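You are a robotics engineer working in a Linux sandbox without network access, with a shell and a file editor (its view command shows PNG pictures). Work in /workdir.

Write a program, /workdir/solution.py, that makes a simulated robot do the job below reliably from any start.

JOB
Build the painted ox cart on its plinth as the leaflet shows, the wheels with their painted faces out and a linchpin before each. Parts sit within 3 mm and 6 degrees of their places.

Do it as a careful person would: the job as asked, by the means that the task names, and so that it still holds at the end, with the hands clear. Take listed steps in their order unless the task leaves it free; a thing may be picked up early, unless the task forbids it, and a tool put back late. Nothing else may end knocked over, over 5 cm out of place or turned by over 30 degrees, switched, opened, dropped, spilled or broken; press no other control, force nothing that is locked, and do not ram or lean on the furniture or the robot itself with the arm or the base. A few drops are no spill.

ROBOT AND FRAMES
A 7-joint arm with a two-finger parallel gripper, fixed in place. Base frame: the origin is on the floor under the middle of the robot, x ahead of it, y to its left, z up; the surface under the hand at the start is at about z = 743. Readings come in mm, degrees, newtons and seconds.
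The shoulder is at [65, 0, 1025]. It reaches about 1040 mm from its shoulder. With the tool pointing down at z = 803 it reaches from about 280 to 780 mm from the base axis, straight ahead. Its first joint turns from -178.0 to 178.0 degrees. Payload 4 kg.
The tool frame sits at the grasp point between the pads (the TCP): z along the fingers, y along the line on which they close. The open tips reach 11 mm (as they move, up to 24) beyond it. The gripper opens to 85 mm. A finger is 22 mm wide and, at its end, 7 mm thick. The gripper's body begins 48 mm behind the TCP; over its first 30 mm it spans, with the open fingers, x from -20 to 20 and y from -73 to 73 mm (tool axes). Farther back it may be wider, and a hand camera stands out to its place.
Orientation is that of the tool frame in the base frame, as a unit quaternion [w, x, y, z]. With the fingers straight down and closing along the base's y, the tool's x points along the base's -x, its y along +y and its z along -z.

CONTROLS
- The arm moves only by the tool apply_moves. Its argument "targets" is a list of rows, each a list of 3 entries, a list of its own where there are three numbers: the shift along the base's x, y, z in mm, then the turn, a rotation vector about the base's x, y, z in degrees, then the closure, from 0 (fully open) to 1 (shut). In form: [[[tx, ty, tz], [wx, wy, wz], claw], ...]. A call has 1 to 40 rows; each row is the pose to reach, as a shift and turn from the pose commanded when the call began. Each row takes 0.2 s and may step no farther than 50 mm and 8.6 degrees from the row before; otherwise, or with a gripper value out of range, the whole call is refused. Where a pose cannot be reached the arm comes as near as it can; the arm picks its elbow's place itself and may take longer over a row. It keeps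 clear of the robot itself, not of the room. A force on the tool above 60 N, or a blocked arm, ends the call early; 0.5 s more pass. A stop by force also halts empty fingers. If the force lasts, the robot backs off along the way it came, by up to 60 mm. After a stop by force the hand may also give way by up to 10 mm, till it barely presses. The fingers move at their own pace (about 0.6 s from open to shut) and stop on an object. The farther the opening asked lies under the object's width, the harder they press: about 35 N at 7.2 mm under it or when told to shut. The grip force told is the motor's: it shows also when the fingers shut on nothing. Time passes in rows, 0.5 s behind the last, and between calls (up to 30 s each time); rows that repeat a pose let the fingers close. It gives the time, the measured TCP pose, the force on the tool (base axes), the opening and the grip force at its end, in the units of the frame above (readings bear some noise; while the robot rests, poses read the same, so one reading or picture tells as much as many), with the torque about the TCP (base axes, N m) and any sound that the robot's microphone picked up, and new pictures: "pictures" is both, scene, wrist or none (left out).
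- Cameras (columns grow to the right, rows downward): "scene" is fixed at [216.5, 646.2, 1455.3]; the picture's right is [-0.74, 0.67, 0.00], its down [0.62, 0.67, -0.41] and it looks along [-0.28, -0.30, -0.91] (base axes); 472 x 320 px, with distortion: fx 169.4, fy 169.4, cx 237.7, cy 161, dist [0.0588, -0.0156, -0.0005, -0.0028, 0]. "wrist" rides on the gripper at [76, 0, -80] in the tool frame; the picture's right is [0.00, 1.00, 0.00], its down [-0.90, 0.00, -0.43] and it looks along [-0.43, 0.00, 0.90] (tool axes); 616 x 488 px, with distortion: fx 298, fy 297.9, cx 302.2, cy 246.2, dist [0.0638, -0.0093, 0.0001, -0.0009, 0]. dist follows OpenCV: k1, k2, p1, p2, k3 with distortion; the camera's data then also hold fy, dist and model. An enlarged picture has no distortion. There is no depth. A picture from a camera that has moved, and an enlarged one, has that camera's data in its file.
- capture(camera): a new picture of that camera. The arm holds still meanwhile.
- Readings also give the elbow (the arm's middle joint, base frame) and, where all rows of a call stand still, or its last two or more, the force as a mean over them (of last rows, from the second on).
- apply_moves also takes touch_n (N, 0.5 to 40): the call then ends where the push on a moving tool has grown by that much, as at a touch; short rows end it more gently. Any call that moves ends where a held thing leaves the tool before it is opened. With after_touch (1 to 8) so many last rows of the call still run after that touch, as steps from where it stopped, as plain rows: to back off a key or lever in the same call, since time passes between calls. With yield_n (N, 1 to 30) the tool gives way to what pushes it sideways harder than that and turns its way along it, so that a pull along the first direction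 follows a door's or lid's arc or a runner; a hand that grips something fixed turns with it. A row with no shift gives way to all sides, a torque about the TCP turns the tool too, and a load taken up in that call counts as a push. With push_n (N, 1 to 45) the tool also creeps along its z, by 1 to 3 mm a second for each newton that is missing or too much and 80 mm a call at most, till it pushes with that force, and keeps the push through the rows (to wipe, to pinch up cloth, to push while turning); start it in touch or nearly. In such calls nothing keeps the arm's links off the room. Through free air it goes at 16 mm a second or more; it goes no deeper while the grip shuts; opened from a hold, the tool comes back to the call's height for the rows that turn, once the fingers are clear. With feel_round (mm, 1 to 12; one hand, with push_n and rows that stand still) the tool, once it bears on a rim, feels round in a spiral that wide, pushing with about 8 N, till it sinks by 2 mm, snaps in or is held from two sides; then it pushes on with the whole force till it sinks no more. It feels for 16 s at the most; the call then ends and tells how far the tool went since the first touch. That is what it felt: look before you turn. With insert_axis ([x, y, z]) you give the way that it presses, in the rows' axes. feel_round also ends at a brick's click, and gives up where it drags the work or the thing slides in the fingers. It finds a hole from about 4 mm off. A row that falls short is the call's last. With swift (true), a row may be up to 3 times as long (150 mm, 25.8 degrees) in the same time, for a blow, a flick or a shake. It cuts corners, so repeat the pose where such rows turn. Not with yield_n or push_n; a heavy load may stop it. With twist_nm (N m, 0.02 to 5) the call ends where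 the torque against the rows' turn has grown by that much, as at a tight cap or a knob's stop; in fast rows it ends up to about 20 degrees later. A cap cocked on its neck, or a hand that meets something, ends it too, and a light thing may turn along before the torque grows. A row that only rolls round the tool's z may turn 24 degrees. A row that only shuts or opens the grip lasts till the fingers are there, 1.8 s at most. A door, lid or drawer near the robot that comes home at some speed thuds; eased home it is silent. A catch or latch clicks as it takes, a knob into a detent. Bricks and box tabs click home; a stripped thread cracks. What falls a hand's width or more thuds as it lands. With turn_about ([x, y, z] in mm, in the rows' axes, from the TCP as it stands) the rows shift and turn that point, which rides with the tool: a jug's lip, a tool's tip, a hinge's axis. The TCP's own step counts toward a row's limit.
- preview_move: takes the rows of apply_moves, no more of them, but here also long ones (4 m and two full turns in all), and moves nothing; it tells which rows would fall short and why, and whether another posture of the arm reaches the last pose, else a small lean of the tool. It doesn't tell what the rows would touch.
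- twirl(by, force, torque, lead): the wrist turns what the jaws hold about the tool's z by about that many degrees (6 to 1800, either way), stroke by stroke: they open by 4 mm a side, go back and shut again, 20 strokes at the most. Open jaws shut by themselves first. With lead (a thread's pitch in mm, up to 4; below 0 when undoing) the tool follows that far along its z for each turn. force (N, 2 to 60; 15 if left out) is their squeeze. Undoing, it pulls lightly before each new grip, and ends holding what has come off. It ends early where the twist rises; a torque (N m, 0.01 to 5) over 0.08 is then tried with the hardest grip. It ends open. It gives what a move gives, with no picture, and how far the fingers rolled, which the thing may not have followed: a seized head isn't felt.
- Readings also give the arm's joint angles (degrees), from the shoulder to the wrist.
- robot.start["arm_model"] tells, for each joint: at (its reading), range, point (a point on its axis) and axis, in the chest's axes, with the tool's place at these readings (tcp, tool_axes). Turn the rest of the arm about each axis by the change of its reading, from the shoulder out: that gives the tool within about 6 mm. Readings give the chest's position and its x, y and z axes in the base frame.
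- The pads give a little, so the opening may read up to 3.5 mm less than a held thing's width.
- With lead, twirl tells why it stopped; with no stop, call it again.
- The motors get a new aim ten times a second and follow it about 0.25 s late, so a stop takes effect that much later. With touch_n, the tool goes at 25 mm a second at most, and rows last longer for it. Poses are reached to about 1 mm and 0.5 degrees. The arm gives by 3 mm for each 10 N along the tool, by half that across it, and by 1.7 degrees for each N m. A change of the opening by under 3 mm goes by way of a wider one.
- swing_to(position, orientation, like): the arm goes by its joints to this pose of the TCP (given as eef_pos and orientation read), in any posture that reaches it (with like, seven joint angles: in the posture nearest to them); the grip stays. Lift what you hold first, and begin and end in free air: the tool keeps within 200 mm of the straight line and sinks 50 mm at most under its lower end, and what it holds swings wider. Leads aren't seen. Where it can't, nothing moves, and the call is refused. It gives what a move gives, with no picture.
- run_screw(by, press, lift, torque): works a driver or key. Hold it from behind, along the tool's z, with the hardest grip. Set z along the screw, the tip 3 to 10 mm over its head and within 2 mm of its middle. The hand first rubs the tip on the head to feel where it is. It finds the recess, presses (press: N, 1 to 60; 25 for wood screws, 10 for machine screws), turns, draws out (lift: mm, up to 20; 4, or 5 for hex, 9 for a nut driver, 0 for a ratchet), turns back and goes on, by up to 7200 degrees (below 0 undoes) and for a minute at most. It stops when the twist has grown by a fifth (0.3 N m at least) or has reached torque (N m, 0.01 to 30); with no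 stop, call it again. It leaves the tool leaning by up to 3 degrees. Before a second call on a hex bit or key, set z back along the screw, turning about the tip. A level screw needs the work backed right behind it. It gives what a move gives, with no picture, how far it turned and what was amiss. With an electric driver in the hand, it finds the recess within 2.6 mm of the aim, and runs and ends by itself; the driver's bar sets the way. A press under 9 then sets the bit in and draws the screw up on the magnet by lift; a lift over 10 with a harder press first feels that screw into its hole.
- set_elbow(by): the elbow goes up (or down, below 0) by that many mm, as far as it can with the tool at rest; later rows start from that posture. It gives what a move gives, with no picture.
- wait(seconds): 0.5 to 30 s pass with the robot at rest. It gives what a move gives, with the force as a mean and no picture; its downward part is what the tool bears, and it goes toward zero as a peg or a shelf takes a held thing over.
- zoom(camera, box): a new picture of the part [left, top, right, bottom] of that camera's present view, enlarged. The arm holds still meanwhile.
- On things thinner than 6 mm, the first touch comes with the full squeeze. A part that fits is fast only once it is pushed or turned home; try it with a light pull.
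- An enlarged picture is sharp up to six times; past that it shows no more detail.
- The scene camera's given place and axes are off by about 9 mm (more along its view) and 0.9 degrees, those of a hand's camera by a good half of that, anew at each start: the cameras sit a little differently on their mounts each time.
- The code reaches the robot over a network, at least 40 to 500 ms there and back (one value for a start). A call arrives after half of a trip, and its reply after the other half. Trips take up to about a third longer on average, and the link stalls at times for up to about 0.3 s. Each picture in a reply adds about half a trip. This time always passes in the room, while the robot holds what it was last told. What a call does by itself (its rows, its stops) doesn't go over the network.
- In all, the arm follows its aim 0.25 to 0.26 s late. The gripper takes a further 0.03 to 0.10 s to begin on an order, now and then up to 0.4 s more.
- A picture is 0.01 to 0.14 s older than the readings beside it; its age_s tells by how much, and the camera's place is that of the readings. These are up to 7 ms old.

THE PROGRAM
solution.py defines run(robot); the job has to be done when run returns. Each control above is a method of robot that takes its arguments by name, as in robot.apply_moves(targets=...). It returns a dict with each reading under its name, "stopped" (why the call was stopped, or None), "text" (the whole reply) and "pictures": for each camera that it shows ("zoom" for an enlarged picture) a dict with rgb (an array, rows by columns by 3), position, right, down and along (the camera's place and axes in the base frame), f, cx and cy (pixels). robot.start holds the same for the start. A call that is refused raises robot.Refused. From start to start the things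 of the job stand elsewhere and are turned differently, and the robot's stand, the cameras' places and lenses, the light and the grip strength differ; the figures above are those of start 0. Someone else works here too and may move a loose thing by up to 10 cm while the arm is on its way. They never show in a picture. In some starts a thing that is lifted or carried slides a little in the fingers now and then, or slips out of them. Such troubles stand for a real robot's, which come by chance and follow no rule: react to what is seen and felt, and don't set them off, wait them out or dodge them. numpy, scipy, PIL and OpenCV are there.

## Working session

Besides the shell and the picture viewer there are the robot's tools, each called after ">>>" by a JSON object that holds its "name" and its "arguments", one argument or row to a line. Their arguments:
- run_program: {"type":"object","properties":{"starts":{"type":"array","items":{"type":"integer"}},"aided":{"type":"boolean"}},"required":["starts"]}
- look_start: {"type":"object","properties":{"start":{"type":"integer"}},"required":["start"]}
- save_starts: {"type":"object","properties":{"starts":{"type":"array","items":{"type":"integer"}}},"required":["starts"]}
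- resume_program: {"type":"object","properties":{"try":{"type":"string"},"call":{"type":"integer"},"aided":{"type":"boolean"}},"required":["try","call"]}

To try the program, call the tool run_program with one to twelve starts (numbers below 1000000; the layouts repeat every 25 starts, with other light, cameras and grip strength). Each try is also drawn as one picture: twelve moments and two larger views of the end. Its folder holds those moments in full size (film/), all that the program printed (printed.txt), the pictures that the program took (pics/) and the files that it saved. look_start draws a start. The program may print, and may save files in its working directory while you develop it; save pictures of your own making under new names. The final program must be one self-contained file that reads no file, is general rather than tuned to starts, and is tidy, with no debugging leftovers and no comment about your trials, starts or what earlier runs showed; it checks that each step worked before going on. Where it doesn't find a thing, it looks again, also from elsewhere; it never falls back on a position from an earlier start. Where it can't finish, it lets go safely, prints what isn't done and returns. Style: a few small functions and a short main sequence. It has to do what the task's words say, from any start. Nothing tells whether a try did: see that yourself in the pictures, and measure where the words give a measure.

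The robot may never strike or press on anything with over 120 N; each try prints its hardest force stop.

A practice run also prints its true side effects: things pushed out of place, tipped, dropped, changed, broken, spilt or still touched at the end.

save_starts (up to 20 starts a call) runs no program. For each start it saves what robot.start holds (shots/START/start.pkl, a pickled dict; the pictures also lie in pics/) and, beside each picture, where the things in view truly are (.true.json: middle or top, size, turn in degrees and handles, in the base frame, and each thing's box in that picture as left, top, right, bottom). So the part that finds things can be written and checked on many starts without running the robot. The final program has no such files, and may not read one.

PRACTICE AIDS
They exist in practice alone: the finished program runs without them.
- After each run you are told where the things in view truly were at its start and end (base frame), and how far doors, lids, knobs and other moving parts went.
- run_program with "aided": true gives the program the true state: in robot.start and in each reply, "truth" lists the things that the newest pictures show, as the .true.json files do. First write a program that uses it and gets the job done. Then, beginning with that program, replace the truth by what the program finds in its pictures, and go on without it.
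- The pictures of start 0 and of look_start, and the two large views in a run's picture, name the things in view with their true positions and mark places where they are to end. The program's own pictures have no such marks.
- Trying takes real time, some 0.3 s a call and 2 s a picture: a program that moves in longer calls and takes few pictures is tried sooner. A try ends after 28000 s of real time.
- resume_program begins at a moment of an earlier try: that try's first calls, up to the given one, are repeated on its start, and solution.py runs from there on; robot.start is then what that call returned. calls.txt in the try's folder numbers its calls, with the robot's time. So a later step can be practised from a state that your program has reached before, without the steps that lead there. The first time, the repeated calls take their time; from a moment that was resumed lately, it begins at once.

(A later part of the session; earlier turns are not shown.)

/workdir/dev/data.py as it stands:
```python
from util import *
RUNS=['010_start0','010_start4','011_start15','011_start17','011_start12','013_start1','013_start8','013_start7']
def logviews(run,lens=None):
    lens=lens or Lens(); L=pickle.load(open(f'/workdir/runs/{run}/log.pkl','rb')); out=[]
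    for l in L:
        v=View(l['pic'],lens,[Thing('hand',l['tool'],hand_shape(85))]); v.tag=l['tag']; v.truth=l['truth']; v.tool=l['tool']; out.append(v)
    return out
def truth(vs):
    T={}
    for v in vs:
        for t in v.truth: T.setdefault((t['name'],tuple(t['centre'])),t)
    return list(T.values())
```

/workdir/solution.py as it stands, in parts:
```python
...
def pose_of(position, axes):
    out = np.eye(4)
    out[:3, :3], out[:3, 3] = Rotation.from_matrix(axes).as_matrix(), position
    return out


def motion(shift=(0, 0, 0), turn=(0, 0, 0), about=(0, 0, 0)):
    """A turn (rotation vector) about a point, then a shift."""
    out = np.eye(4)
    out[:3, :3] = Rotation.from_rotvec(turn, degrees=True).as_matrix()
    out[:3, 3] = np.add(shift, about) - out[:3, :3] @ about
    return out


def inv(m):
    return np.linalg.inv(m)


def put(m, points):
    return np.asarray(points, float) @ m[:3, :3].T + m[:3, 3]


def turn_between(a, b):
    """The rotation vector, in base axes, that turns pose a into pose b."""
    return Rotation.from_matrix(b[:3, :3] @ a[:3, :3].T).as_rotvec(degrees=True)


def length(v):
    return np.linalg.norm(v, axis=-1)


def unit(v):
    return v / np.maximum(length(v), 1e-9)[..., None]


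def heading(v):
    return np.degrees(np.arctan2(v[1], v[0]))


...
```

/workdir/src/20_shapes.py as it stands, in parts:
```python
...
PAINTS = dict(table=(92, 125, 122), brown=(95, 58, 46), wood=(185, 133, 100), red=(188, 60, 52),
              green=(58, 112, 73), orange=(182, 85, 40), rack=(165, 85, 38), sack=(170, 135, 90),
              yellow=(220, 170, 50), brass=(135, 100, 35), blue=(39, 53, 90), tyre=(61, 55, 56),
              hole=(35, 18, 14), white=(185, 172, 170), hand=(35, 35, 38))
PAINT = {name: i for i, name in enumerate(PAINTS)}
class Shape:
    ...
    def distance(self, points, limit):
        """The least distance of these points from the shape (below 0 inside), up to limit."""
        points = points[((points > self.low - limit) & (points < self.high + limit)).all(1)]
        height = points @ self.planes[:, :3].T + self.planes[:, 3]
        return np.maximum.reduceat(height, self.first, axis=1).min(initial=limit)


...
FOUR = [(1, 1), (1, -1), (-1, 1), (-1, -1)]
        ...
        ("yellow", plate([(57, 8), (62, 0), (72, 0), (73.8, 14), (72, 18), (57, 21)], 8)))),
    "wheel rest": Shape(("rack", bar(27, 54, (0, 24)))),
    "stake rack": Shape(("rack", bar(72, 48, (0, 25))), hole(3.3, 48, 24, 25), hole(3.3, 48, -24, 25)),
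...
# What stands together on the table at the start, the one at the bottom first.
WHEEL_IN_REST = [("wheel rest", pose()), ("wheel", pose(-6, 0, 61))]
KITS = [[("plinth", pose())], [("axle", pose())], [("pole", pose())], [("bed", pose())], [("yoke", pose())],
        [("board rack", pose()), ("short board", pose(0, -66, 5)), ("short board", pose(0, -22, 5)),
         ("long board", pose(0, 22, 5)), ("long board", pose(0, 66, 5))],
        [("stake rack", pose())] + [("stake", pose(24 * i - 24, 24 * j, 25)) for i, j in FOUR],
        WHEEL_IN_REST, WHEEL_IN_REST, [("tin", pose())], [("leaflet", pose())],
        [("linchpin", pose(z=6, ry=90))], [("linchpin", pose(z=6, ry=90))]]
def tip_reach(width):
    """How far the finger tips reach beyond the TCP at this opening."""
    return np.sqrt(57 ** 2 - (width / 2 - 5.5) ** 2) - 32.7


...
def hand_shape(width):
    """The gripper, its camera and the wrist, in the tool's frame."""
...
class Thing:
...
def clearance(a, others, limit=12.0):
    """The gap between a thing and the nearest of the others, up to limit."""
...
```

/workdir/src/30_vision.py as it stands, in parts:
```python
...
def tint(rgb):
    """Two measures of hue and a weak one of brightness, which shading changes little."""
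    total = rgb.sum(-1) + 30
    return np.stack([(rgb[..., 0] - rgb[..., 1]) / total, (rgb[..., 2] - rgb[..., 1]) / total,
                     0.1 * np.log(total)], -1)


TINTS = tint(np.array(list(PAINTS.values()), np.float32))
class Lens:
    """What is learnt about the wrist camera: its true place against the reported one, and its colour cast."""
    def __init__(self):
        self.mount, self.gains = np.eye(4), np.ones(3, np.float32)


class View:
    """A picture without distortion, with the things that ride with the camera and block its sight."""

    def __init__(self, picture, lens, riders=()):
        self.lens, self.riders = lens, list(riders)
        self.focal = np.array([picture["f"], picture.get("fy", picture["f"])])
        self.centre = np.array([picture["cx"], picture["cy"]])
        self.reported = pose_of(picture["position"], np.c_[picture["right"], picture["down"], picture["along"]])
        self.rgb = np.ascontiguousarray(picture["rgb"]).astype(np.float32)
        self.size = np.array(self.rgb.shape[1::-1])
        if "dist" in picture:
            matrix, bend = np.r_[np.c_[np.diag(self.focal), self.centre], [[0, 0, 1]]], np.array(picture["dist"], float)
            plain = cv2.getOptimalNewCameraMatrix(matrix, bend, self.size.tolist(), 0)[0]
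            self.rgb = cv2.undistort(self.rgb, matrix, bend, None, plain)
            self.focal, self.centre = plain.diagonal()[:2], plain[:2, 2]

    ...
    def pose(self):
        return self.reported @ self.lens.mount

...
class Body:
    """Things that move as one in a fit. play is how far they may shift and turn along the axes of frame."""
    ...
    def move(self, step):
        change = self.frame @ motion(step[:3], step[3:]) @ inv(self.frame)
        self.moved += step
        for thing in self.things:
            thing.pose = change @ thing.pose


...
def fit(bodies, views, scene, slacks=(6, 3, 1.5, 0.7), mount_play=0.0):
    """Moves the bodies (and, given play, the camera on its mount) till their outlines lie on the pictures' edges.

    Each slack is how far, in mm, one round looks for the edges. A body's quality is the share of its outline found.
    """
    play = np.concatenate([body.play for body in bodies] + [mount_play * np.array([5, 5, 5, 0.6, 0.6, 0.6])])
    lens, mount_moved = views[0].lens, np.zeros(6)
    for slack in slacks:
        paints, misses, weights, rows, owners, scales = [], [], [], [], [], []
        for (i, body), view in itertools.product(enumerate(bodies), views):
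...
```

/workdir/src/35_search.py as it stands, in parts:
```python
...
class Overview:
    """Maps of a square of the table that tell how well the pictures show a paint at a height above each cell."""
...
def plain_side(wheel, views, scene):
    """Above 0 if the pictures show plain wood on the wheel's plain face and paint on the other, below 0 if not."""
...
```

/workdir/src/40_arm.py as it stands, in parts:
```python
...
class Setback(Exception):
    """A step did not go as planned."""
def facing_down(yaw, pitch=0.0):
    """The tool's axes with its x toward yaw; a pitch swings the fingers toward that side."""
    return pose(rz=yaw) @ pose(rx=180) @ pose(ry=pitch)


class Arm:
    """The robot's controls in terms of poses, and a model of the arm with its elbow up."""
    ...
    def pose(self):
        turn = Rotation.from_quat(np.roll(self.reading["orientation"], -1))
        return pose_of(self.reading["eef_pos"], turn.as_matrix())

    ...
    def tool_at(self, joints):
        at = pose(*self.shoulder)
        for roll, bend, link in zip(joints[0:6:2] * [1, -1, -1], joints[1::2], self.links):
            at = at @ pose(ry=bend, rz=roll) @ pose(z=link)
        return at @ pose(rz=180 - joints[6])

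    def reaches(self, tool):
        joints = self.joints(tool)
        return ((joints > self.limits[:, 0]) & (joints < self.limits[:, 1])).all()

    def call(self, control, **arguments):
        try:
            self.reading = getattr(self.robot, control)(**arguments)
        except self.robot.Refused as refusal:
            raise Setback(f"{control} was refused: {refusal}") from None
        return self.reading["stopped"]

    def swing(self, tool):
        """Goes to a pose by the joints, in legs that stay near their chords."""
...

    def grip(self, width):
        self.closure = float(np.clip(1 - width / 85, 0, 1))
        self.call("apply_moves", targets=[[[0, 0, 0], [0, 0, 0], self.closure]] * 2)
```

```bash
cd /workdir; sed -i 's/pose(-6, 0, 61)/pose(-3, 0, 61)/' src/20_shapes.py
cat > src/50_bench.py <<'E'
# ---------------------------------------------------------------- the bench

TABLE = 743.3
CAMERA = pose_of([77, 0, -82], np.c_[[0, 1, 0], [-0.9023, 0, -0.431], [-0.431, 0, 0.9023]])
MAST = Thing("mast", pose())
SLIDING = [5, 5, 0.3, 0, 0, 3]
SEATED = [0.7, 0.7, 0.4, 0.5, 0.5, 1]
GRIPPED = [3, 0.4, 3, 0.7, 3, 0.7]


def raised(tool, by):
    return motion([0, 0, by]) @ tool


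def between(a, b, count):
    return [motion((b - a)[:3, 3] * t, turn_between(a, b) * t, a[:3, 3]) @ a for t in np.linspace(0, 1, count)]


def lowest(things):
    return min(put(thing.pose, thing.shape.corners)[:, 2].min() for thing in things)


def highest(things):
    return max((put(thing.pose, thing.shape.corners)[:, 2].max() for thing in things), default=TABLE + 150)


def aimed(point, yaw, pitch, distance):
    """The tool's pose that has the camera look at a point from a distance."""
    camera = facing_down(yaw, pitch) @ CAMERA
    camera[:3, 3] = point - distance * camera[:3, 2]
    return camera @ inv(CAMERA)


class Bench:
    """What is known of the things: they stand in groups that slide as one. The plinth's group is the cart."""

    def __init__(self, robot):
        self.arm, self.lens = Arm(robot), Lens()
        self.groups, self.held, self.in_hand = [], None, None

    @property
    def things(self):
        return [thing for group in self.groups for thing in group]

    @property
    def cart(self):
        return next(group for group in self.groups if group[0].name == "plinth")

    def group_of(self, thing):
        return next(group for group in self.groups if thing in group)

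    def take(self, part):
        self.groups = [[thing for thing in group if thing is not part] for group in self.groups if group != [part]]
        self.held, self.in_hand = part, inv(self.arm.pose) @ part.pose

    def load(self, tool):
        """The hand and what it holds, with the tool at a pose."""
        hand = Thing("hand", tool, hand_shape(max(round(self.arm.width), 0)))
        return [hand, Thing(self.held.name, tool @ self.in_hand)] if self.held else [hand]

    def look(self):
        picture = self.arm.robot.capture(camera="wrist")["pictures"]["wrist"]
        return View(picture, self.lens, self.load(self.arm.pose))

    # Moving about.

    def overhead(self, tool, height):
        """The pose above this one where nothing of the load is under a height, moved into reach if need be."""
        tool = raised(tool, max(height - lowest(self.load(tool)), 0))
        outward = unit((tool[:3, 3] - self.arm.shoulder) * [1, 1, 0])
        shifted = (motion(outward * by) @ tool for size in range(0, 200, 10) for by in (-size, size))
        return next(filter(self.arm.reaches, shifted), tool)

    def is_clear(self, tools, gap):
        return all(clearance(rider, [MAST, *self.things], gap) >= gap for tool in tools for rider in self.load(tool))

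    def travel(self, goal):
        """Goes to a pose over the tops of the things on the table."""
        arm = self.arm
        ceiling = highest([thing for thing in self.things if thing.name != "leaflet"]) + 20
        for extra in (0, 20, 45, 80, 130, 200):
            up, over = self.overhead(arm.pose, ceiling + extra), self.overhead(goal, ceiling + extra)
            swept = [arm.tool_at(joints) for joints in np.linspace(arm.joints(up), arm.joints(over), 14)]
            if (min(lowest(self.load(tool)) for tool in swept) > ceiling - 5 and self.is_clear(swept[1:-1], 15)
                    and self.is_clear(between(arm.pose, up, 6)[1:] + between(over, goal, 6), 2)):
                arm.go(up)
                arm.swing(over)
                return arm.go(goal)
        raise Setback("there is no clear way for the hand")

    def views_from(self, tools):
        views = []
        for tool in filter(self.arm.reaches, tools):
            try:
                self.travel(tool)
                views.append(self.look())
            except Setback as setback:
                print(f"A view is left out: {setback}.")
        return views

    # Finding things.

    def wide_views(self, azimuths, radius=560):
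        spots = [put(pose(*self.arm.shoulder[:2], rz=azimuth), [radius, 0, TABLE]) for azimuth in azimuths]
        return self.views_from([aimed(spot, azimuth, 25.5, 490) for spot, azimuth in zip(spots, azimuths)])

    def close_views(self, point, stances):
        azimuth = heading(point - self.arm.shoulder)
        return self.views_from([aimed(point, azimuth + yaw, pitch, distance) for yaw, pitch, distance in stances])

    def find_kits(self, views):
        """Places every kit anew; gives the names of those that were not seen."""
        overview, self.groups, missing = Overview(views, (420, 150), 700, TABLE), [], []
        for kit in KITS:
            rating, things = search(kit, overview, self.things)
            if rating > 0.25:
                self.groups.append(things)
            elif kit[0][0] != "tin":
                missing.append(kit[0][0])
        return missing

    def calibrate(self, views, slacks):
        bodies = [Body(group, [5, 5, 1, 0, 0, 2]) for group in self.groups if group[0].name not in ("tin", "leaflet")]
        fit(bodies, views, self.things, slacks, mount_play=1.0)

    def survey(self):
        """Finds everything on the table, and learns how the camera sits on its mount."""
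        views = self.wide_views((78, 50, 22, -6, -34))
        self.lens.balance(views)
        self.find_kits(views)
        if any(group[0].name == "plinth" for group in self.groups):
            views += self.close_views(self.cart[0].middle - [0, 0, 27],
                                      [(90, 0, 280), (0, 0, 240), (-90, 45, 280), (-90, 0, 280)])
        self.calibrate(views, (14, 8, 4, 2, 1))
        if self.find_kits(views):
            views += self.wide_views((-20, 8, 36, 64, 88), 450)
            if missing := self.find_kits(views):
                raise Setback(f"these were not found: {', '.join(missing)}")
        self.calibrate(views, (3, 1.5, 1))
        for group in self.groups:
            if group[0].name == "wheel rest" and plain_side(group[1], views, self.things) < 0:
                for thing in group:
                    thing.pose = thing.pose @ pose(6 * 2 * (thing is group[1]), rz=180)

    def find_again(self, group):
        """Searches round a group's last place, then the whole table."""
        others, kit = [t for t in self.things if t not in group], [(t.name, inv(group[0].pose) @ t.pose) for t in group]
        print(f"The {group[0].name} is not where it was; looking for it.")
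        views = self.close_views(group[0].middle, [(0, 15, 380), (40, 25, 380)])
        rating, found = search(kit, Overview(views, group[0].middle, 280, TABLE), others) if views else (0, [])
        if rating < 0.4:
            views += self.wide_views((78, 50, 22, -6, -34))
            rating, found = search(kit, Overview(views, (420, 150), 700, TABLE), others)
        if rating < 0.3:
            raise Setback(f"the {group[0].name} was not found")
        for thing, twin in zip(group, found):
            thing.pose = twin.pose

    def track(self, view, group):
        """Fits a group to a picture; tells whether it is there."""
        before = [thing.pose for thing in group]
        if fit([Body(group, SLIDING)], [view], self.things) > 0.45:
            return True
        for thing, at in zip(group, before):
            thing.pose = at
        return False

    def track_held(self, view):
        """Fits the held part to a picture; tells whether it is there."""
        part = view.riders[1]
        quality = fit([Body([part], GRIPPED, view.riders[0].pose)], [view], self.things, (4, 2, 1, 0.7))
        if quality > 0.4:
            self.in_hand = inv(view.riders[0].pose) @ part.pose
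        return quality > 0.4


E
cat > src/60_plan.py <<'E'
# ---------------------------------------------------------------- grips and seats

class Kind:
    """How a part is gripped and how it goes home.

    The pads close along the y of one of the spots, on a width. The twins are the turns that leave the part the same.
    It goes home over a depth, the way that its own axes give.
    """

    def __init__(self, width, spots, twins, depth, way=(0, 0, -1)):
        self.width, self.spots, self.twins, self.depth, self.way = width, spots, twins, depth, np.array(way)


HALF_TURN = [pose(), pose(rz=180)]
QUARTER_TURNS = [pose(rz=turn) for turn in (0, 90, 180, 270)]
KINDS = {
    "axle": Kind(20, [pose(x, 0, 14) for x in (0, 25, -25)], HALF_TURN, 46),
    "pole": Kind(16, [pose(0, y, 7, rz=90) for y in (-40, 0, -70, 40)], [pose(), pose(z=14, ry=180)], 36),
    "bed": Kind(40, [pose(0, y, 29, rz=90) for y in (0, 25, -25)], HALF_TURN, 12),
    "wheel": Kind(12, [pose(6, 0, 51, rz=90)], [pose(rx=roll) for roll in (0, 15, -15, 30, -30)], 38, (-1, 0, 0)),
    "linchpin": Kind(12, [pose(z=z) for z in (9.5, 7, 4)], [pose(rz=turn) for turn in range(0, 360, 15)], 18),
    "stake": Kind(18, [pose(z=43, rz=turn) for turn in (0, 90)], QUARTER_TURNS, 14),
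    "long board": Kind(5, [pose(x, 0, 51 - abs(x) / 5) for x in (0, 20, -20)], HALF_TURN, 60),
    "short board": Kind(5, [pose(x, 0, 51) for x in (0, 10, -10)], HALF_TURN, 60),
    "yoke": Kind(16, [pose(z=17)], HALF_TURN, 22),
}

# The leaflet's steps: a part, the part that it sits on, and its seat there.
STEPS = [("axle", "plinth", pose(z=67.6)), ("pole", "plinth", pose(0, -82.5, 87.6)), ("bed", "plinth", pose(z=101.6)),
         *[("wheel", "axle", side @ pose(58.5, 0, 10)) for side in HALF_TURN],
         *[("linchpin", "axle", side @ pose(84, 0, 16.5)) for side in HALF_TURN],
         *[("stake", "bed", pose(45 * i, 69 * j, 16)) for i, j in FOUR],
         *[("long board", "bed", side @ pose(45, 0, 16, rz=90)) for side in HALF_TURN],
         *[("short board", "bed", side @ pose(0, 69, 16)) for side in HALF_TURN],
         ("yoke", "plinth", pose(0, -210, 95.6))]


def lean_of(tool):
    return np.degrees(np.arccos(np.clip(-tool[2, 2], -1, 1)))


def strain(arm, tool):
    """What a pose costs: a lean, a stretched arm and a far turn of the first joint count against it."""
    joints = arm.joints(tool)
    return (lean_of(tool) / 25) ** 2 + (max(35 - joints[3], 0) / 12) ** 2 + (max(joints[0] - 92, 0) / 6) ** 2


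def room_for(tool, width, things):
    """The widest of a few openings that leaves the hand room to come down to a pose, and what the tightness costs."""
    best = (np.inf, 0)
    for gap, price in ((8, 0), (5, 0.3), (3, 1.5)):
        hands = [Thing("hand", raised(tool, by), hand_shape(width + 2 * gap)) for by in (0, 12, 30, 60)]
        room = min(clearance(hand, things, 5) for hand in hands)
        if room > 1.2:
            best = min(best, (price + (5 - room) ** 2 / 4, width + 2 * gap))
        if room > 2.9:
            break
    return best


class Plan:
    """One way to bring a part to a seat. hold is the tool's pose on the part, and slant its first offset from that."""

    def __init__(self, part, hold, slant, seat, cost):
        self.part, self.kind = part, KINDS[part.name]
        self.hold, self.slant, self.seat, self.cost = hold, slant, seat, cost
        self.pick_opening = self.place_opening = None

    @property
    def pick(self):
        return self.part.pose @ self.hold @ self.slant


def holds(part):
    """Grips from above on a part as it lies: the tool's pose on it, a slant for the pick, and a cost."""
    kind = KINDS[part.name]
    tip = tip_reach(kind.width)
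    for (rank, spot), yaw, pitch in itertools.product(enumerate(kind.spots), (0, 180), range(-180, 180, 10)):
        on_spot = spot @ facing_down(yaw, pitch)
        for tilt in (0, 7, -7, 14, -14, 20, -20):
            tool = part.pose @ on_spot @ pose(rx=tilt)
            if lean_of(tool) < 65:
                corner = 11 * abs(tool[2, 0]) + (kind.width / 2 + 12) * abs(tool[2, 1])
                bite = min(8, (tool[2, 3] - TABLE - 1.8 - corner) / -tool[2, 2])
                if bite > -2:
                    back = pose(z=bite - tip)
                    cost = 0.4 * rank + (tilt / 3) ** 2 + (min(bite - 2, 0) / 2) ** 2
                    yield on_spot @ back, inv(back) @ pose(rx=tilt) @ back, cost


def choose_plan(bench, parts, host, seat):
    """The cheapest way to bring one of the parts to a seat on the host, or None."""
    arm, plans = bench.arm, []
    for part in parts:
        kind = KINDS[part.name]
        for hold, slant, cost in holds(part):
            pick = part.pose @ hold @ slant
            if not (arm.reaches(pick) and arm.reaches(raised(pick, 25))):
                continue
            cost += strain(arm, pick)
            for twin in kind.twins:
                home = host.pose @ seat @ twin
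                tools = [home @ pose(*kind.way * -out) @ hold for out in (0, kind.depth + 10)]
                if lean_of(tools[0]) < 78 and all(map(arm.reaches, tools)):
                    plans.append(Plan(part, hold, slant, seat @ twin, cost + strain(arm, tools[0])))
    best = None
    for plan in sorted(plans, key=lambda plan: plan.cost):
        if best and plan.cost >= best.cost:
            break
        width, home = plan.kind.width, host.pose @ plan.seat
        place_price, plan.place_opening = room_for(home @ plan.hold, width, [MAST, *bench.things])
        if place_price < np.inf:
            others = [thing for thing in [MAST, *bench.things] if thing is not plan.part]
            pick_price, plan.pick_opening = room_for(plan.pick, width, others)
            plan.cost += place_price + pick_price
            if plan.cost < (best.cost if best else np.inf):
                best = plan
    return best


E
cat > src/70_build.py <<'E'
# ---------------------------------------------------------------- building

def watch(bench, thing):
    """Takes a picture and fits a thing to it, with its group. A group that has been moved is found again."""
    view, group = bench.look(), bench.group_of(thing)
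    if not bench.track(view, group):
        bench.find_again(group)
        raise Setback(f"the {group[0].name} had been moved")
    if len(group) > 1:
        fit([Body([thing], SEATED)], [view], bench.things, (1.5, 1, 0.7))
    return view


def fetch(bench, plan):
    """Picks the part up."""
    arm, part = bench.arm, plan.part
    above = highest([part]) - lowest([Thing("hand", plan.pick, hand_shape(plan.pick_opening))])
    bench.travel(bench.overhead(plan.pick, highest([part]) + 70))
    arm.grip(85)
    watch(bench, part)
    arm.grip(plan.pick_opening)
    arm.go(raised(plan.pick, above + 8))
    watch(bench, part)
    arm.go(raised(plan.pick, above + 8))
    if arm.move(plan.pick, step=4, touch_n=4):
        raise Setback(f"the hand touched something on its way to the {part.name}")
    arm.grip(0)
    bench.take(part)
    bench.in_hand = inv(plan.hold)
    arm.move(raised(arm.pose, 25), step=4)
    arm.go(bench.overhead(arm.pose, TABLE + 50))
    if not -4.5 < arm.width - plan.kind.width < 2 or not bench.track_held(bench.look()):
        raise Setback(f"the {part.name} is not in the fingers")


def deliver(bench, plan, host):
    """Sets the held part on its seat and lets go."""
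    arm, kind = bench.arm, plan.kind

    def tool_for(out):
        return host.pose @ plan.seat @ pose(*kind.way * -out) @ inv(bench.in_hand)

    bench.travel(bench.overhead(tool_for(kind.depth + 15), highest([host]) + 25))
    for out in (kind.depth + 12, kind.depth + 4, kind.depth + 4):
        bench.track_held(watch(bench, host))
        arm.go(tool_for(out))
    arm.move(tool_for(-1.0), step=1.5, touch_n=5)
    bench.track_held(bench.look())
    short = -put(inv(host.pose @ plan.seat), (arm.pose @ bench.in_hand)[:3, 3]) @ kind.way
    note("short", short, arm.reading["ft_force"], arm.reading["stopped"])
    if short > 2.5:
        raise Setback(f"the {plan.part.name} sticks {short:.0f} mm before its seat")
    arm.grip(plan.place_opening)
    plan.part.pose, bench.held = arm.pose @ bench.in_hand, None
    bench.cart.append(plan.part)
    arm.move(raised(arm.pose, 25), step=6)
    arm.go(bench.overhead(arm.pose, highest([plan.part]) + 30))
    watch(bench, plan.part)
    note("seated", inv(host.pose @ plan.seat) @ plan.part.pose)


def run(robot):
    bench = Bench(robot)
    bench.survey()
    for name, host_name, seat in STEPS:
        host = next(thing for thing in bench.cart if thing.name == host_name)
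        for attempt in range(3):
            try:
                if not bench.held:
                    plan = choose_plan(bench, [t for t in bench.things if t.name == name and t not in bench.cart], host, seat)
                    note("plan", name, plan.cost, plan.pick, plan.pick_opening, plan.place_opening)
                    fetch(bench, plan)
                deliver(bench, plan, host)
                break
            except Setback as setback:
                note("setback", setback)
                if "moved" not in str(setback):
                    return
E
python - <<'E'
import re
p='/workdir/src/30_vision.py'; s=open(p).read()
s=s.replace('''np.ones(3, np.float32)

''','''np.ones(3, np.float32)

    def balance(self, views):
        """Sets the gains so that the table has its known colour."""
        rgb = np.vstack([view.rgb[::4, ::4].reshape(-1, 3) for view in views])
        table = rgb[length(tint(rgb) - TINTS[PAINT["table"]]) < 0.08]
        self.gains = np.float32(PAINTS["table"] / np.median(table, axis=0))

''',1)
open(p,'w').write(s)
p='/workdir/src/40_arm.py'; s=open(p).read()
s=s.replace('''    def grip(self, width):''','''    def go(self, tool):
        """Goes straight to a pose through free air."""
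        if length((tool - self.pose)[:3, 3]) > 0.15 or length(turn_between(self.pose, tool)) > 0.15:
            if self.move(tool):
                raise Setback(f"a move was stopped: {self.reading['stopped']}")

    def grip(self, width):''')
open(p,'w').write(s)
E
cat > dev/overlay.py <<'E'


# ======== development overlay ========
import pickle, time, os, traceback
np.set_printoptions(suppress=True, precision=2, linewidth=200)
_LOG = open("log.txt", "w"); _REC = []; _S = dict(n=0, bench=None, calls=0)
def desc(M):
    return '[%.1f %.1f %.1f | %.1f %.1f %.1f]' % (*M[:3, 3], *Rotation.from_matrix(M[:3, :3]).as_euler('xyz', degrees=True))
def _fmt(x):
    if isinstance(x, np.ndarray) and x.shape == (4, 4): return desc(x)
    if isinstance(x, (float, np.floating)): return '%.2f' % x
    return str(x)
def note(*a):
    b = _S['bench']
    _LOG.write('%6.1f c%-3d %s\n' % (b.arm.reading['time'] if b else 0, _S['calls'], ' '.join(map(_fmt, a)))); _LOG.flush()
_print = print
def print(*a):
    note('PRINT', *a); _print(*a)
_init = Bench.__init__
def _binit(self, robot):
    _init(self, robot); _S['bench'] = self
Bench.__init__ = _binit
_call = Arm.call
def _c(self, control, **k):
    try: r = _call(self, control, **k)
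    finally: _S['calls'] += 1
    ex = {a: b for a, b in k.items() if a not in ('targets', 'position', 'orientation', 'like')}
    t = k.get('targets')
    note('   .', control[:5], (len(t), np.round(t[-1][0], 1).tolist(), round(t[-1][2], 2)) if t else '', ex or '', self.pose, 'w%.1f' % self.width,
         'F', self.reading.get('ft_force'), r or '')
    if r or 'feel_round' in k or 'thud' in self.reading['text']: note('     TEXT', self.reading['text'].replace('\n', ' / ')[:700])
    return r
Arm.call = _c
_look = Bench.look
def _l(self):
    cap = self.arm.robot.capture; got = {}
    class R:
        def __getattr__(s, n): return getattr(rob, n)
        def capture(s, **k):
            got.update(cap(**k)); return got
    rob = self.arm.robot; self.arm.robot = R()
    try: v = _look(self)
    finally: self.arm.robot = rob
    _S['n'] += 1; _S['calls'] += 1; v.n = _S['n']; v.truth = got.get('truth')
    pic = dict(got['pictures']['wrist']); pic['rgb'] = cv2.imencode('.jpg', pic['rgb'], [1, 97, cv2.IMWRITE_JPEG_SAMPLING_FACTOR, cv2.IMWRITE_JPEG_SAMPLING_FACTOR_444])[1]
    _REC.append(dict(n=v.n, pic=pic, tool=self.arm.pose, width=self.arm.width, truth=v.truth, mount=self.lens.mount, gains=self.lens.gains, call=_S['calls'],
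                     groups=[[(t.name, t.pose) for t in g] for g in self.groups], held=self.held and self.held.name, in_hand=self.in_hand, fits=[]))
    note('  look', v.n)
    return v
Bench.look = _l
_fit = fit
def fit(bodies, views, scene, *a, **k):
    q = _fit(bodies, views, scene, *a, **k)
    if len(views) == 1 and hasattr(views[0], 'n'):
        for b in bodies:
            note('     fit', views[0].n, b.things[0].name, len(b.things), 'q', b.quality, 'n', b.seen, b.moved)
            _REC[views[0].n - 1]['fits'].append(([(t.name, t.pose) for t in b.things], b.quality))
    elif len(bodies) > 3:
        note('mount', views[0].lens.mount, views[0].lens.gains, ' '.join('%s %.2f z%.1f;' % (b.things[0].name, b.quality, b.things[0].pose[2, 3] - TABLE) for b in bodies))
    return q
_search = search
def search(kit, *a, **k):
    r = _search(kit, *a, **k); note('   search', kit[0][0], r[0], r[1][0].pose if r[1] else ''); return r
_run = run
def run(robot):
    t0 = time.process_time()
    try: _run(robot)
    except Exception:
        note(traceback.format_exc()); _print(traceback.format_exc()[-400:])
    finally:
        note('cpu', time.process_time() - t0); pickle.dump(_REC, open('rec.pkl', 'wb'))
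E
cat > mk.sh <<'E'
#!/bin/bash
cd /workdir; cat src/*.py > solution.py
[ "$1" = final ] || cat dev/overlay.py $1 >> solution.py
python -m py_compile solution.py && wc -l solution.py
E
chmod +x mk.sh; ./mk.sh
cat > dev/p1.py <<'E'
from data import *
class R: start=pickle.load(open('../shots/0/start.pkl','rb'))
for r in sys.argv[1:] or RUNS:
    G,_,_=pickle.load(open(f'../tmp/{r}.pkl','rb')); b=Bench(R); b.groups=[[Thing(*t) for t in g] for g in G]
    print(r)
    for name,hn,seat in STEPS:
        host=next(t for t in b.cart if t.name==hn); t0=time.time()
        p=choose_plan(b,[t for t in b.things if t.name==name and t not in b.cart],host,seat)
        if p is None:
            print('  ',name,'NONE %.1f'%(time.time()-t0)); part=[t for t in b.things if t.name==name and t not in b.cart][0]; s=seat
        else:
            part,s=p.part,p.seat
            if p.cost>1.5 or time.time()-t0>2: print('  ',name,'%.1f'%p.cost,'lean %d %d'%(lean_of(p.pick),lean_of(host.pose@s@p.hold)),p.pick_opening,p.place_opening,desc(p.hold),desc(p.slant)[24:31],'t%.1f'%(time.time()-t0))
        b.take(part); b.held=None; part.pose=host.pose@s; b.cart.append(part)
E
cd dev; python p1.py
```

```text
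1088 solution.py
010_start0
   linchpin 9.1 lean 20 70 28 28   -22.4     0.0   17.7 |  180.0  -70.0    0.0     0.0 t1.3
   linchpin NONE 6.6
   long board 2.1 lean 20 20 21 21    25.5     0.0   62.2 |  180.0   20.0    0.0     0.0 t0.3
   yoke 23.1 lean 14 0 32 32     0.0     0.0   33.2 |  180.0    0.0    0.0   -14.0 t0.3
010_start4
   linchpin 9.0 lean 20 70 28 28   -22.3     0.0   17.6 |  180.0   70.0  180.0     0.0 t1.4
   linchpin 16.5 lean 21 70 28 28   -23.9     0.0   18.2 |  180.0   70.0  180.0    -7.0 t3.2
   long board 5.6 lean 7 0 21 21     0.0     0.0   67.2 |  180.0    0.0    0.0     7.0 t0.3
   long board 22.4 lean 14 0 21 21    -0.0    -0.0   67.2 |  180.0    0.0  180.0   -14.0 t0.2
   yoke 2.1 lean 10 10 32 32     2.8     0.0   33.0 |  180.0   10.0    0.0     0.0 t0.2
011_start15
   axle 7.6 lean 21 20 36 36    -6.1    -0.0   30.8 |  180.0   20.0  180.0    -7.0 t0.2
   linchpin 8.9 lean 20 70 28 28   -22.2     0.0   17.6 |  180.0  -70.0    0.0     0.0 t0.8
   linchpin 16.6 lean 21 70 28 28   -24.0     0.0   18.2 |  180.0  -70.0    0.0    -7.0 t0.3
011_start17
   bed 46.3 lean 22 10 56 56     0.0     2.5   43.2 |  180.0  -10.0  -90.0   -20.0 t0.1
   linchpin 11.2 lean 30 59 28 22   -21.9     0.0   22.1 |  180.0  -60.0    0.0     0.0 t4.6
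   linchpin 8.6 lean 19 70 28 28   -21.7     0.0   17.4 |  180.0   70.0  180.0     0.0 t0.5
   short board NONE 0.3
011_start12
   linchpin 8.8 lean 20 70 28 28   -21.9     0.0   17.5 |  180.0   70.0  180.0     0.0 t0.5
   linchpin NONE 0.2
   yoke 6.3 lean 7 0 32 32     0.0     0.0   33.2 |  180.0    0.0    0.0    -7.0 t0.1
013_start1
   linchpin 9.1 lean 19 70 28 28   -22.4     0.0   17.6 |  180.0  -70.0    0.0     0.0 t0.5
   linchpin NONE 1.4
   long board 5.6 lean 7 0 21 21    -0.0    -0.0   67.2 |  180.0    0.0  180.0    -7.0 t0.2
013_start8
   linchpin 11.2 lean 19 70 28 22   -22.5     0.0   17.7 |  180.0  -70.0    0.0     0.0 t4.1
   linchpin 8.9 lean 20 70 28 28   -22.2     0.0   17.6 |  180.0  -70.0    0.0     0.0 t0.3
   long board 5.8 lean 12 10 21 21     2.8    -0.0   67.0 |  180.0  -10.0  180.0    -7.0 t0.2
   short board NONE 0.2
   yoke 47.2 lean 22 10 32 32    -2.9     0.0   33.7 |  180.0  -10.0    0.0   -20.0 t0.4
013_start7
   linchpin 9.0 lean 20 70 28 28   -22.4     0.0   17.6 |  180.0  -70.0    0.0     0.0 t0.9
   linchpin 10.5 lean 20 70 22 28   -22.4     0.0   12.1 |  180.0  -70.0    0.0     0.0 t2.8
```

>>> {"name": "run_program", "arguments": {
  "starts": [15],
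  "aided": true
}}

```text
start 15: the program ran to its end; ended at 122 s after 52 calls; force stops 0; side effects: ox axle is still touched; picture: runs/014_start15/film.png
truly, at the start (base frame, mm): cart plinth middle [508.0, -76.0, 805.0], turned -84.0 degrees; cart axle middle [715.0, -422.0, 760.0], turned 73.0 degrees; cart pole middle [427.0, -210.0, 750.0], turned -92.0 degrees; cart bed middle [465.0, -496.0, 768.0], turned -47.0 degrees; cart wheel middle [350.0, 78.0, 804.0], turned 90.0 degrees; cart wheel middle [413.0, -336.0, 804.0], turned 103.0 degrees; linchpin middle [339.0, 140.0, 749.0], turned -152.0 degrees; linchpin middle [711.0, 168.0, 749.0], turned 167.0 degrees; grooved stake middle [309.0, 301.0, 796.0], turned -79.0 degrees; grooved stake middle [357.0, 311.0, 796.0], turned -79.0 degrees; grooved stake middle [319.0, 254.0, 796.0], turned -79.0 degrees; grooved stake middle [366.0, 264.0, 796.0], turned -79.0 degrees; long cart board middle [562.0, 239.0, 778.0], turned -97.0 degrees; short cart board middle [475.0, 249.0, 778.0], turned -97.0 degrees; long cart board middle [606.0, 234.0, 778.0], turned -97.0 degrees; short cart board middle [518.0, 244.0, 778.0], turned -97.0 degrees
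truly, at the end (base frame, mm): cart plinth middle [508.0, -76.0, 805.0], turned -84.0 degrees; cart axle middle [682.0, -400.0, 951.0], turned 75.0 degrees; cart pole middle [427.0, -210.0, 750.0], turned -92.0 degrees; cart bed middle [465.0, -496.0, 768.0], turned -47.0 degrees; cart wheel middle [350.0, 78.0, 804.0], turned 90.0 degrees; cart wheel middle [413.0, -336.0, 804.0], turned 103.0 degrees; linchpin middle [339.0, 140.0, 749.0], turned -152.0 degrees; linchpin middle [711.0, 168.0, 749.0], turned 167.0 degrees; grooved stake middle [309.0, 301.0, 796.0], turned -79.0 degrees; grooved stake middle [357.0, 311.0, 796.0], turned -79.0 degrees; grooved stake middle [319.0, 254.0, 796.0], turned -79.0 degrees; grooved stake middle [366.0, 264.0, 796.0], turned -79.0 degrees; long cart board middle [562.0, 239.0, 778.0], turned -97.0 degrees; short cart board middle [475.0, 249.0, 778.0], turned -97.0 degrees; long cart board middle [606.0, 234.0, 778.0], turned -97.0 degrees; short cart board middle [518.0, 244.0, 778.0], turned -97.0 degrees
solution.py:1032: UserWarning: Gimbal lock detected. Setting third angle to zero since it is not possible to uniquely determine all angles.
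  _LOG.write('%6.1f c%-3d %s\n' % (b.arm.reading['time'] if b else 0, _S['calls'], ' '.join(map(_fmt, a)))); _LOG.flush()
Traceback (most recent call last):
  File "solution.py", line 1084, in run
    try: _run(robot)
         ~~~~^^^^^^^
  File "solution.py", line 1005, in run
    host = next(thing for thing in bench.cart if thing.name == host_name)
StopIteration
```

```bash
cd /workdir; sed -i 's/^import pickle, time, os, traceback/import pickle, time, os, traceback, warnings\nwarnings.simplefilter("ignore")/' dev/overlay.py; cut -c1-250 runs/014_start15/log.txt
```

```text
   7.8 c1      . swing   [170.1 514.7 1126.3 | -180.0 -25.6 78.1] w85.0 F [1.1, 0.3, 1.3] 
   8.7 c2      . apply (1, [-0.6, -0.2, -0.2], 0.0)  [168.9 514.4 1126.1 | -180.0 -25.6 78.1] w85.0 F [-0.2, 0.1, -1.1] 
   8.7 c3     look 1
  11.2 c4      . swing   [398.3 402.5 1125.8 | -179.8 -25.6 50.1] w85.0 F [0.2, -1.4, -0.5] 
  12.1 c5      . apply (1, [-0.0, 0.4, 0.3], 0.0)  [398.1 403.8 1126.5 | 179.8 -25.5 50.0] w85.0 F [-0.9, 0.2, -0.3] 
  12.1 c6     look 2
  14.7 c7      . swing   [548.1 197.0 1126.4 | 179.7 -25.3 22.3] w85.0 F [0.6, -0.6, 0.1] 
  15.6 c8      . apply (1, [-0.2, -0.0, -0.3], 0.0)  [547.9 196.8 1126.0 | -179.9 -25.9 21.5] w85.0 F [-0.4, 0.2, -0.2] 
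  15.6 c9     look 3
  18.1 c10     . swing   [582.7 -55.3 1126.0 | -179.7 -25.4 -6.1] w85.0 F [-0.6, -0.2, 0.4] 
  19.1 c11     . apply (1, [0.6, 0.2, 0.1], 0.0)  [583.9 -54.4 1125.8 | 179.8 -25.6 -5.7] w85.0 F [-0.2, 0.4, -0.6] 
  19.1 c12    look 4
  21.5 c13     . swing   [495.9 -294.2 1125.8 | -180.0 -25.7 -34.1] w85.0 F [-0.5, -0.2, -0.1] 
  22.4 c14     . apply (1, [0.3, -0.1, 0.3], 0.0)  [496.7 -294.8 1126.3 | 179.8 -25.4 -33.8] w85.0 F [-0.3, -0.2, -0.4] 
  22.4 c15    look 5
  22.4 c15     search plinth 0.57 [592.7 -73.2 743.3 | 0.0 0.0 -83.3]
  22.4 c15     search axle 0.58 [712.8 -425.9 743.3 | 0.0 0.0 72.7]
  22.4 c15     search pole 0.57 [431.3 -219.0 743.3 | 0.0 0.0 -91.6]
  22.4 c15     search bed 0.57 [472.3 -498.0 743.3 | 0.0 0.0 132.9]
  22.4 c15     search yoke 0.44 [538.2 75.7 743.3 | 0.0 0.0 176.2]
  22.4 c15     search board rack 0.52 [546.1 240.8 743.3 | 0.0 0.0 -94.5]
  22.4 c15     search stake rack 0.41 [351.4 261.7 743.3 | 0.0 0.0 -78.7]
  22.4 c15     search wheel rest 0.53 [411.5 -339.2 743.3 | 0.0 0.0 -76.4]
  22.4 c15     search wheel rest 0.30 [357.7 74.9 743.3 | 0.0 0.0 79.2]
  22.4 c15     search tin 0.52 [812.3 137.1 743.3 | 0.0 0.0 -85.4]
  22.4 c15     search leaflet 0.55 [792.0 -300.2 743.3 | 0.0 0.0 0.2]
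  22.4 c15     search linchpin 0.57 [714.8 163.5 749.3 | -85.4 90.0 0.0]
  22.4 c15     search linchpin 0.49 [1018.1 -50.5 749.3 | 38.1 90.0 0.0]
  47.0 c16     . swing   [523.9 -38.8 950.2 | 179.8 -0.0 79.7] w85.0 F [-0.3, 0.5, 0.4] 
  47.9 c17     . apply (1, [-0.4, -0.5, 0.5], 0.0)  [522.8 -39.5 951.4 | 179.8 -0.0 79.7] w85.0 F [-0.1, -0.3, -0.2] 
  47.9 c18    look 6
  53.3 c19     . swing   [542.0 -87.0 914.8 | -179.9 0.1 -10.0] w85.0 F [-0.2, 0.1, -0.5] 
  54.2 c20     . apply (1, [-0.2, -0.0, -0.2], 0.0)  [542.0 -87.0 914.6 | 179.7 -0.1 -10.4] w85.0 F [-0.3, -0.4, 0.6] 
  54.2 c21    look 7
  55.6 c22     . apply (2, [0.0, 0.0, 28.1], 0.0)  [540.8 -86.8 942.4 | 179.7 -0.1 -10.4] w85.0 F [-0.8, -0.2, -0.2] 
  63.3 c23     . swing   [532.1 6.2 946.9 | -180.0 -45.1 -100.2] w85.0 F [-0.1, -0.6, -0.2] 
  64.2 c24     . apply (1, [-0.4, -0.2, -15.3], 0.0)  [530.9 5.6 931.6 | -179.9 -45.0 -100.1] w85.0 F [-0.3, 0.2, 0.5] 
  64.2 c25    look 8
  68.0 c26     . swing   [507.8 -125.9 950.7 | 179.9 0.1 -100.1] w85.0 F [0.1, -0.2, 0.1] 
  68.9 c27     . apply (1, [0.2, 0.6, -0.0], 0.0)  [507.9 -124.4 951.4 | 179.8 -0.0 -100.1] w85.0 F [-0.5, -0.8, 0.3] 
  68.9 c28    look 9
  68.9 c28  mount [-7.4 2.5 -7.6 | -0.2 0.2 0.2] [1.04 1.02 1.01] plinth 0.84 z0.4; axle 0.96 z0.3; pole 0.95 z0.4; bed 0.90 z0.1; yoke 0.89 z0.8; board rack 0.81 z0.6; stake rack 0.78 z0.7; wheel rest 0.88 z0.2; wheel rest 0.73 z0.3; linchpin 0.65 z
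  68.9 c28     search plinth 0.80 [585.5 -68.6 743.3 | 0.0 0.0 -83.8]
  68.9 c28     search axle 0.84 [714.6 -422.4 743.3 | 0.0 0.0 72.5]
  68.9 c28     search pole 0.80 [427.1 -211.1 743.3 | 0.0 0.0 -91.8]
  68.9 c28     search bed 0.79 [464.7 -497.4 743.3 | 0.0 0.0 132.8]
  68.9 c28     search yoke 0.86 [532.0 79.3 743.3 | 0.0 0.0 174.2]
  68.9 c28     search board rack 0.79 [540.2 240.9 743.3 | 0.0 0.0 -96.6]
  68.9 c28     search stake rack 0.57 [342.0 258.2 743.3 | 0.0 0.0 -79.1]
  68.9 c28     search wheel rest 0.68 [410.9 -331.7 743.3 | 0.0 0.0 -76.6]
  68.9 c28     search wheel rest 0.55 [349.5 71.3 743.3 | 0.0 0.0 89.9]
  68.9 c28     search tin 0.62 [810.0 138.5 743.3 | 0.0 0.0 100.8]
  68.9 c28     search leaflet 0.72 [792.0 -302.6 743.3 | 0.0 0.0 0.7]
  68.9 c28     search linchpin 0.78 [711.5 166.1 749.3 | -78.5 90.0 0.0]
  68.9 c28     search linchpin 0.69 [339.1 139.0 749.3 | -118.8 90.0 0.0]
  68.9 c28  mount [-7.4 2.4 -7.6 | -0.2 0.2 0.2] [1.04 1.02 1.01] plinth 0.84 z0.4; axle 0.96 z0.3; pole 0.94 z0.4; bed 0.89 z0.1; yoke 0.87 z0.8; board rack 0.81 z0.6; stake rack 0.79 z0.7; wheel rest 0.87 z0.3; wheel rest 0.74 z0.2; linchpin 0.89 z
  68.9 c28  plan axle 7.53 [714.2 -415.9 773.9 | 173.0 20.0 72.5] 36 36
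 102.0 c29     . swing   [696.9 -405.7 906.4 | 172.9 19.9 72.4] w85.0 F [-0.5, 0.4, 1.0] 
 103.3 c30     . apply (3, [8.9, -4.9, -39.4], 0.0)  [706.1 -411.2 866.8 | 172.9 20.0 72.4] w85.0 F [-0.4, 0.2, 0.2] 
 104.4 c31     . apply (2, [0, 0, 0], 0.0)  [705.8 -411.0 866.6 | 172.9 19.9 72.4] w85.0 F [0.2, -0.3, -0.2] 
 104.4 c32    look 10
 104.4 c32       fit 10 axle 1 q 0.94 n 223 [ 0.06 -0.42 -0.06  0.    0.   -0.07]
 106.3 c33     . apply (2, [0, 0, 0], 0.58)  [706.0 -409.7 866.5 | 173.1 20.0 72.5] w36.4 F [1.2, -0.3, -0.7] 
 107.7 c34     . apply (3, [8.3, -6.6, -52.9], 0.58)  [715.4 -417.3 814.7 | 173.0 20.0 72.5] w36.4 F [0.7, 0.2, 0.4] 
 107.7 c35    look 11
 107.7 c35       fit 11 axle 1 q 0.95 n 243 [-0.04 -0.05 -0.05  0.    0.   -0.06]
 108.9 c36     . apply (1, [-1.2, 0.9, -1.1], 0.58)  [712.9 -415.6 813.4 | 173.1 20.0 72.5] w36.4 F [-0.8, -0.3, 0.5] 
 111.6 c37     . apply (10, [1.3, -0.8, -39.6], 0.58) {'touch_n': 4} [714.9 -416.3 773.4 | 173.1 20.0 72.5] w36.4 F [0.8, 0.6, 0.0] 
 112.9 c38     . apply (2, [0, 0, 0], 1.0)  [715.1 -416.3 774.3 | 173.0 20.0 72.5] w20.0 F [0.1, 0.6, 0.5] 
 115.0 c39     . apply (7, [0.0, 0.0, 25.0], 1.0)  [715.3 -416.5 798.9 | 173.0 20.0 72.5] w20.0 F [0.7, -0.3, -1.2] 
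 116.1 c40     . apply (2, [0.0, 0.0, 25.9], 1.0)  [714.5 -416.1 825.0 | 173.0 20.0 72.5] w20.0 F [0.4, 0.1, -0.5] 
 116.1 c41    look 12
 116.1 c41       fit 12 axle 1 q 0.87 n 203 [-0.43  0.11  0.03 -0.    0.23 -0.22]
 118.8 c42     . apply (8, [-25.3, 16.1, 138.4], 1.0)  [689.5 -400.1 962.9 | 173.1 20.0 72.5] w20.0 F [0.7, 1.3, -0.7] 
 118.8 c43  setback swing_to was refused: it found no way there; nothing moved
 119.9 c44     . apply (1, [-8.4, 5.4, 0.5], 1.0)  [681.3 -394.8 964.7 | 173.1 20.0 72.5] w20.0 F [0.8, 0.0, -0.8] 
 119.9 c45  setback swing_to was refused: it found no way there; nothing moved
 119.9 c46  setback swing_to was refused: it found no way there; nothing moved
 119.9 c47  setback swing_to was refused: it found no way there; nothing moved
 119.9 c48  setback swing_to was refused: it found no way there; nothing moved
 119.9 c49  setback swing_to was refused: it found no way there; nothing moved
 119.9 c50  setback swing_to was refused: it found no way there; nothing moved
 119.9 c51  setback swing_to was refused: it found no way there; nothing moved
 119.9 c52  setback swing_to was refused: it found no way there; nothing moved
 119.9 c52  Traceback (most recent call last):
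  File "solution.py", line 1084, in run
    try: _run(robot)
         ~~~~^^^^^^^
  File "solution.py", line 1005, in run
    host = next(thing for thing in bench.cart if thing.name == host_name)
StopIteration

 119.9 c52  cpu 43.14
```

```bash
cd /workdir; sed -n 40,46p runs/014_start15/calls.txt; cat > dev/x2.py <<'E'
def run(robot):
    import pickle
    s0=pickle.load(open('/workdir/shots/15/start.pkl','rb')) if os.path.exists('/workdir/shots/15/start.pkl') else None
    _print(list(robot.start.keys()), s0 is not None)
    if 'arm_model' not in robot.start: robot.start['arm_model']=s0['arm_model']
    b=Bench(robot); arm=b.arm; arm.closure=1.0
    note(arm.reading['joint angles'], arm.joints(arm.pose))
    def rows(sh,n,**k):
        arm.call('apply_moves',targets=[[(np.array(sh)*(i+1)/n).tolist(),[0,0,0],1.0] for i in range(n)],**k)
    here=arm.pose
    for j in ([0,0,0,0,0,0,20],[10,0,0,0,0,0,0],[0,-5,0,10,0,0,0],[0,-10,0,20,0,0,0],[20,-10,0,20,0,0,0]):
        J=arm.joints(here)+j; via=arm.tool_at(J); turn=np.roll(Rotation.from_matrix(via[:3,:3]).as_quat(),1)
        try:
            arm.call("swing_to", position=via[:3, 3].tolist(), orientation=turn.tolist(), like=J.tolist()); note('ok',j,arm.reading['joint angles'])
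        except Setback as e: note(e,j,via)
    arm.go(pose(560,-150,1000)@facing_down(30))
    note(arm.reading['joint angles'])
    note('zero 1'); [rows([0,0,0],1) for _ in range(6)]
    note('zero 4'); [rows([0,0,0],4) for _ in range(6)]
    note('wait'); [arm.call('wait',seconds=1) for _ in range(3)]
    note('down 3'); [rows([0,0,-3],3) for _ in range(8)]
    note('down 3 touch'); [rows([0,0,-3],3,touch_n=4) for _ in range(8)]
    note('up 10 '); [rows([0,0,10],10) for _ in range(5)]
    note('x .3 '); [rows([0.3,0,0],1) for _ in range(8)]
    _print(arm.reading['text'])
E
./mk.sh dev/x2.py
```

```text
40 116.1 s apply_moves
41 116.3 s capture
42 118.8 s apply_moves
43 119.9 s apply_moves
1114 solution.py
```

>>> {"name": "resume_program", "arguments": {
  "try": "014_start15",
  "call": 42
}}

```text
start 15: the program ran to its end; ended at 191 s after 50 calls; force stops 0; side effects: ox axle is still touched; picture: runs/015_start15/film.png
truly, at the start (base frame, mm): cart plinth middle [508.0, -76.0, 805.0], turned -84.0 degrees; cart axle middle [715.0, -422.0, 760.0], turned 73.0 degrees; cart pole middle [427.0, -210.0, 750.0], turned -92.0 degrees; cart bed middle [465.0, -496.0, 768.0], turned -47.0 degrees; cart wheel middle [350.0, 78.0, 804.0], turned 90.0 degrees; cart wheel middle [413.0, -336.0, 804.0], turned 103.0 degrees; linchpin middle [339.0, 140.0, 749.0], turned -152.0 degrees; linchpin middle [711.0, 168.0, 749.0], turned 167.0 degrees; grooved stake middle [309.0, 301.0, 796.0], turned -79.0 degrees; grooved stake middle [357.0, 311.0, 796.0], turned -79.0 degrees; grooved stake middle [319.0, 254.0, 796.0], turned -79.0 degrees; grooved stake middle [366.0, 264.0, 796.0], turned -79.0 degrees; long cart board middle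 [562.0, 239.0, 778.0], turned -97.0 degrees; short cart board middle [475.0, 249.0, 778.0], turned -97.0 degrees; long cart board middle [606.0, 234.0, 778.0], turned -97.0 degrees; short cart board middle [518.0, 244.0, 778.0], turned -97.0 degrees
truly, at the end (base frame, mm): cart plinth middle [508.0, -76.0, 805.0], turned -84.0 degrees; cart axle middle [562.0, -150.0, 988.0], turned 30.0 degrees; cart pole middle [427.0, -210.0, 750.0], turned -92.0 degrees; cart bed middle [465.0, -496.0, 768.0], turned -47.0 degrees; cart wheel middle [350.0, 78.0, 804.0], turned 90.0 degrees; cart wheel middle [413.0, -336.0, 804.0], turned 103.0 degrees; linchpin middle [339.0, 140.0, 749.0], turned -152.0 degrees; linchpin middle [711.0, 168.0, 749.0], turned 167.0 degrees; grooved stake middle [309.0, 301.0, 796.0], turned -79.0 degrees; grooved stake middle [357.0, 311.0, 796.0], turned -79.0 degrees; grooved stake middle [319.0, 254.0, 796.0], turned -79.0 degrees; grooved stake middle [366.0, 264.0, 796.0], turned -79.0 degrees; long cart board middle [562.0, 239.0, 778.0], turned -97.0 degrees; short cart board middle [475.0, 249.0, 778.0], turned -97.0 degrees; long cart board middle [606.0, 234.0, 778.0], turned -97.0 degrees; short cart board middle [518.0, 244.0, 778.0], turned -97.0 degrees
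['stopped', 'text', 'time', 'eef_pos', 'orientation', 'ft_force', 'ft_torque', 'gripper_width', 'grasp_force', 'joint angles', 'elbow', "joints allow a turn about the tool's z of", 'chest position', 'chest axes', 'pictures', 'arm_model'] True
time: 191.4
eef_pos: [562.4, -150.2, 1001.9]
orientation: [-0.002, 0.966, 0.259, 0.0]
ft_force: [0.2, 0.8, -0.5]
ft_torque: [-0.02, 0.0, 0.01]
gripper_width: 20.1
grasp_force: 42.8
joint angles: [-14.3, 31.2, 4.6, 72.2, -2.6, 76.7, 48.8]
elbow: [270.6, -59.1, 1384.4]
joints allow a turn about the tool's z of: [260.0, -170.0]
chest position: [0.1, -0.1, 1024.9]
chest axes: [[1.0, 0.0, 0.0], [0.0, 1.0, 0.0], [0.0, 0.0, 1.0]]
```

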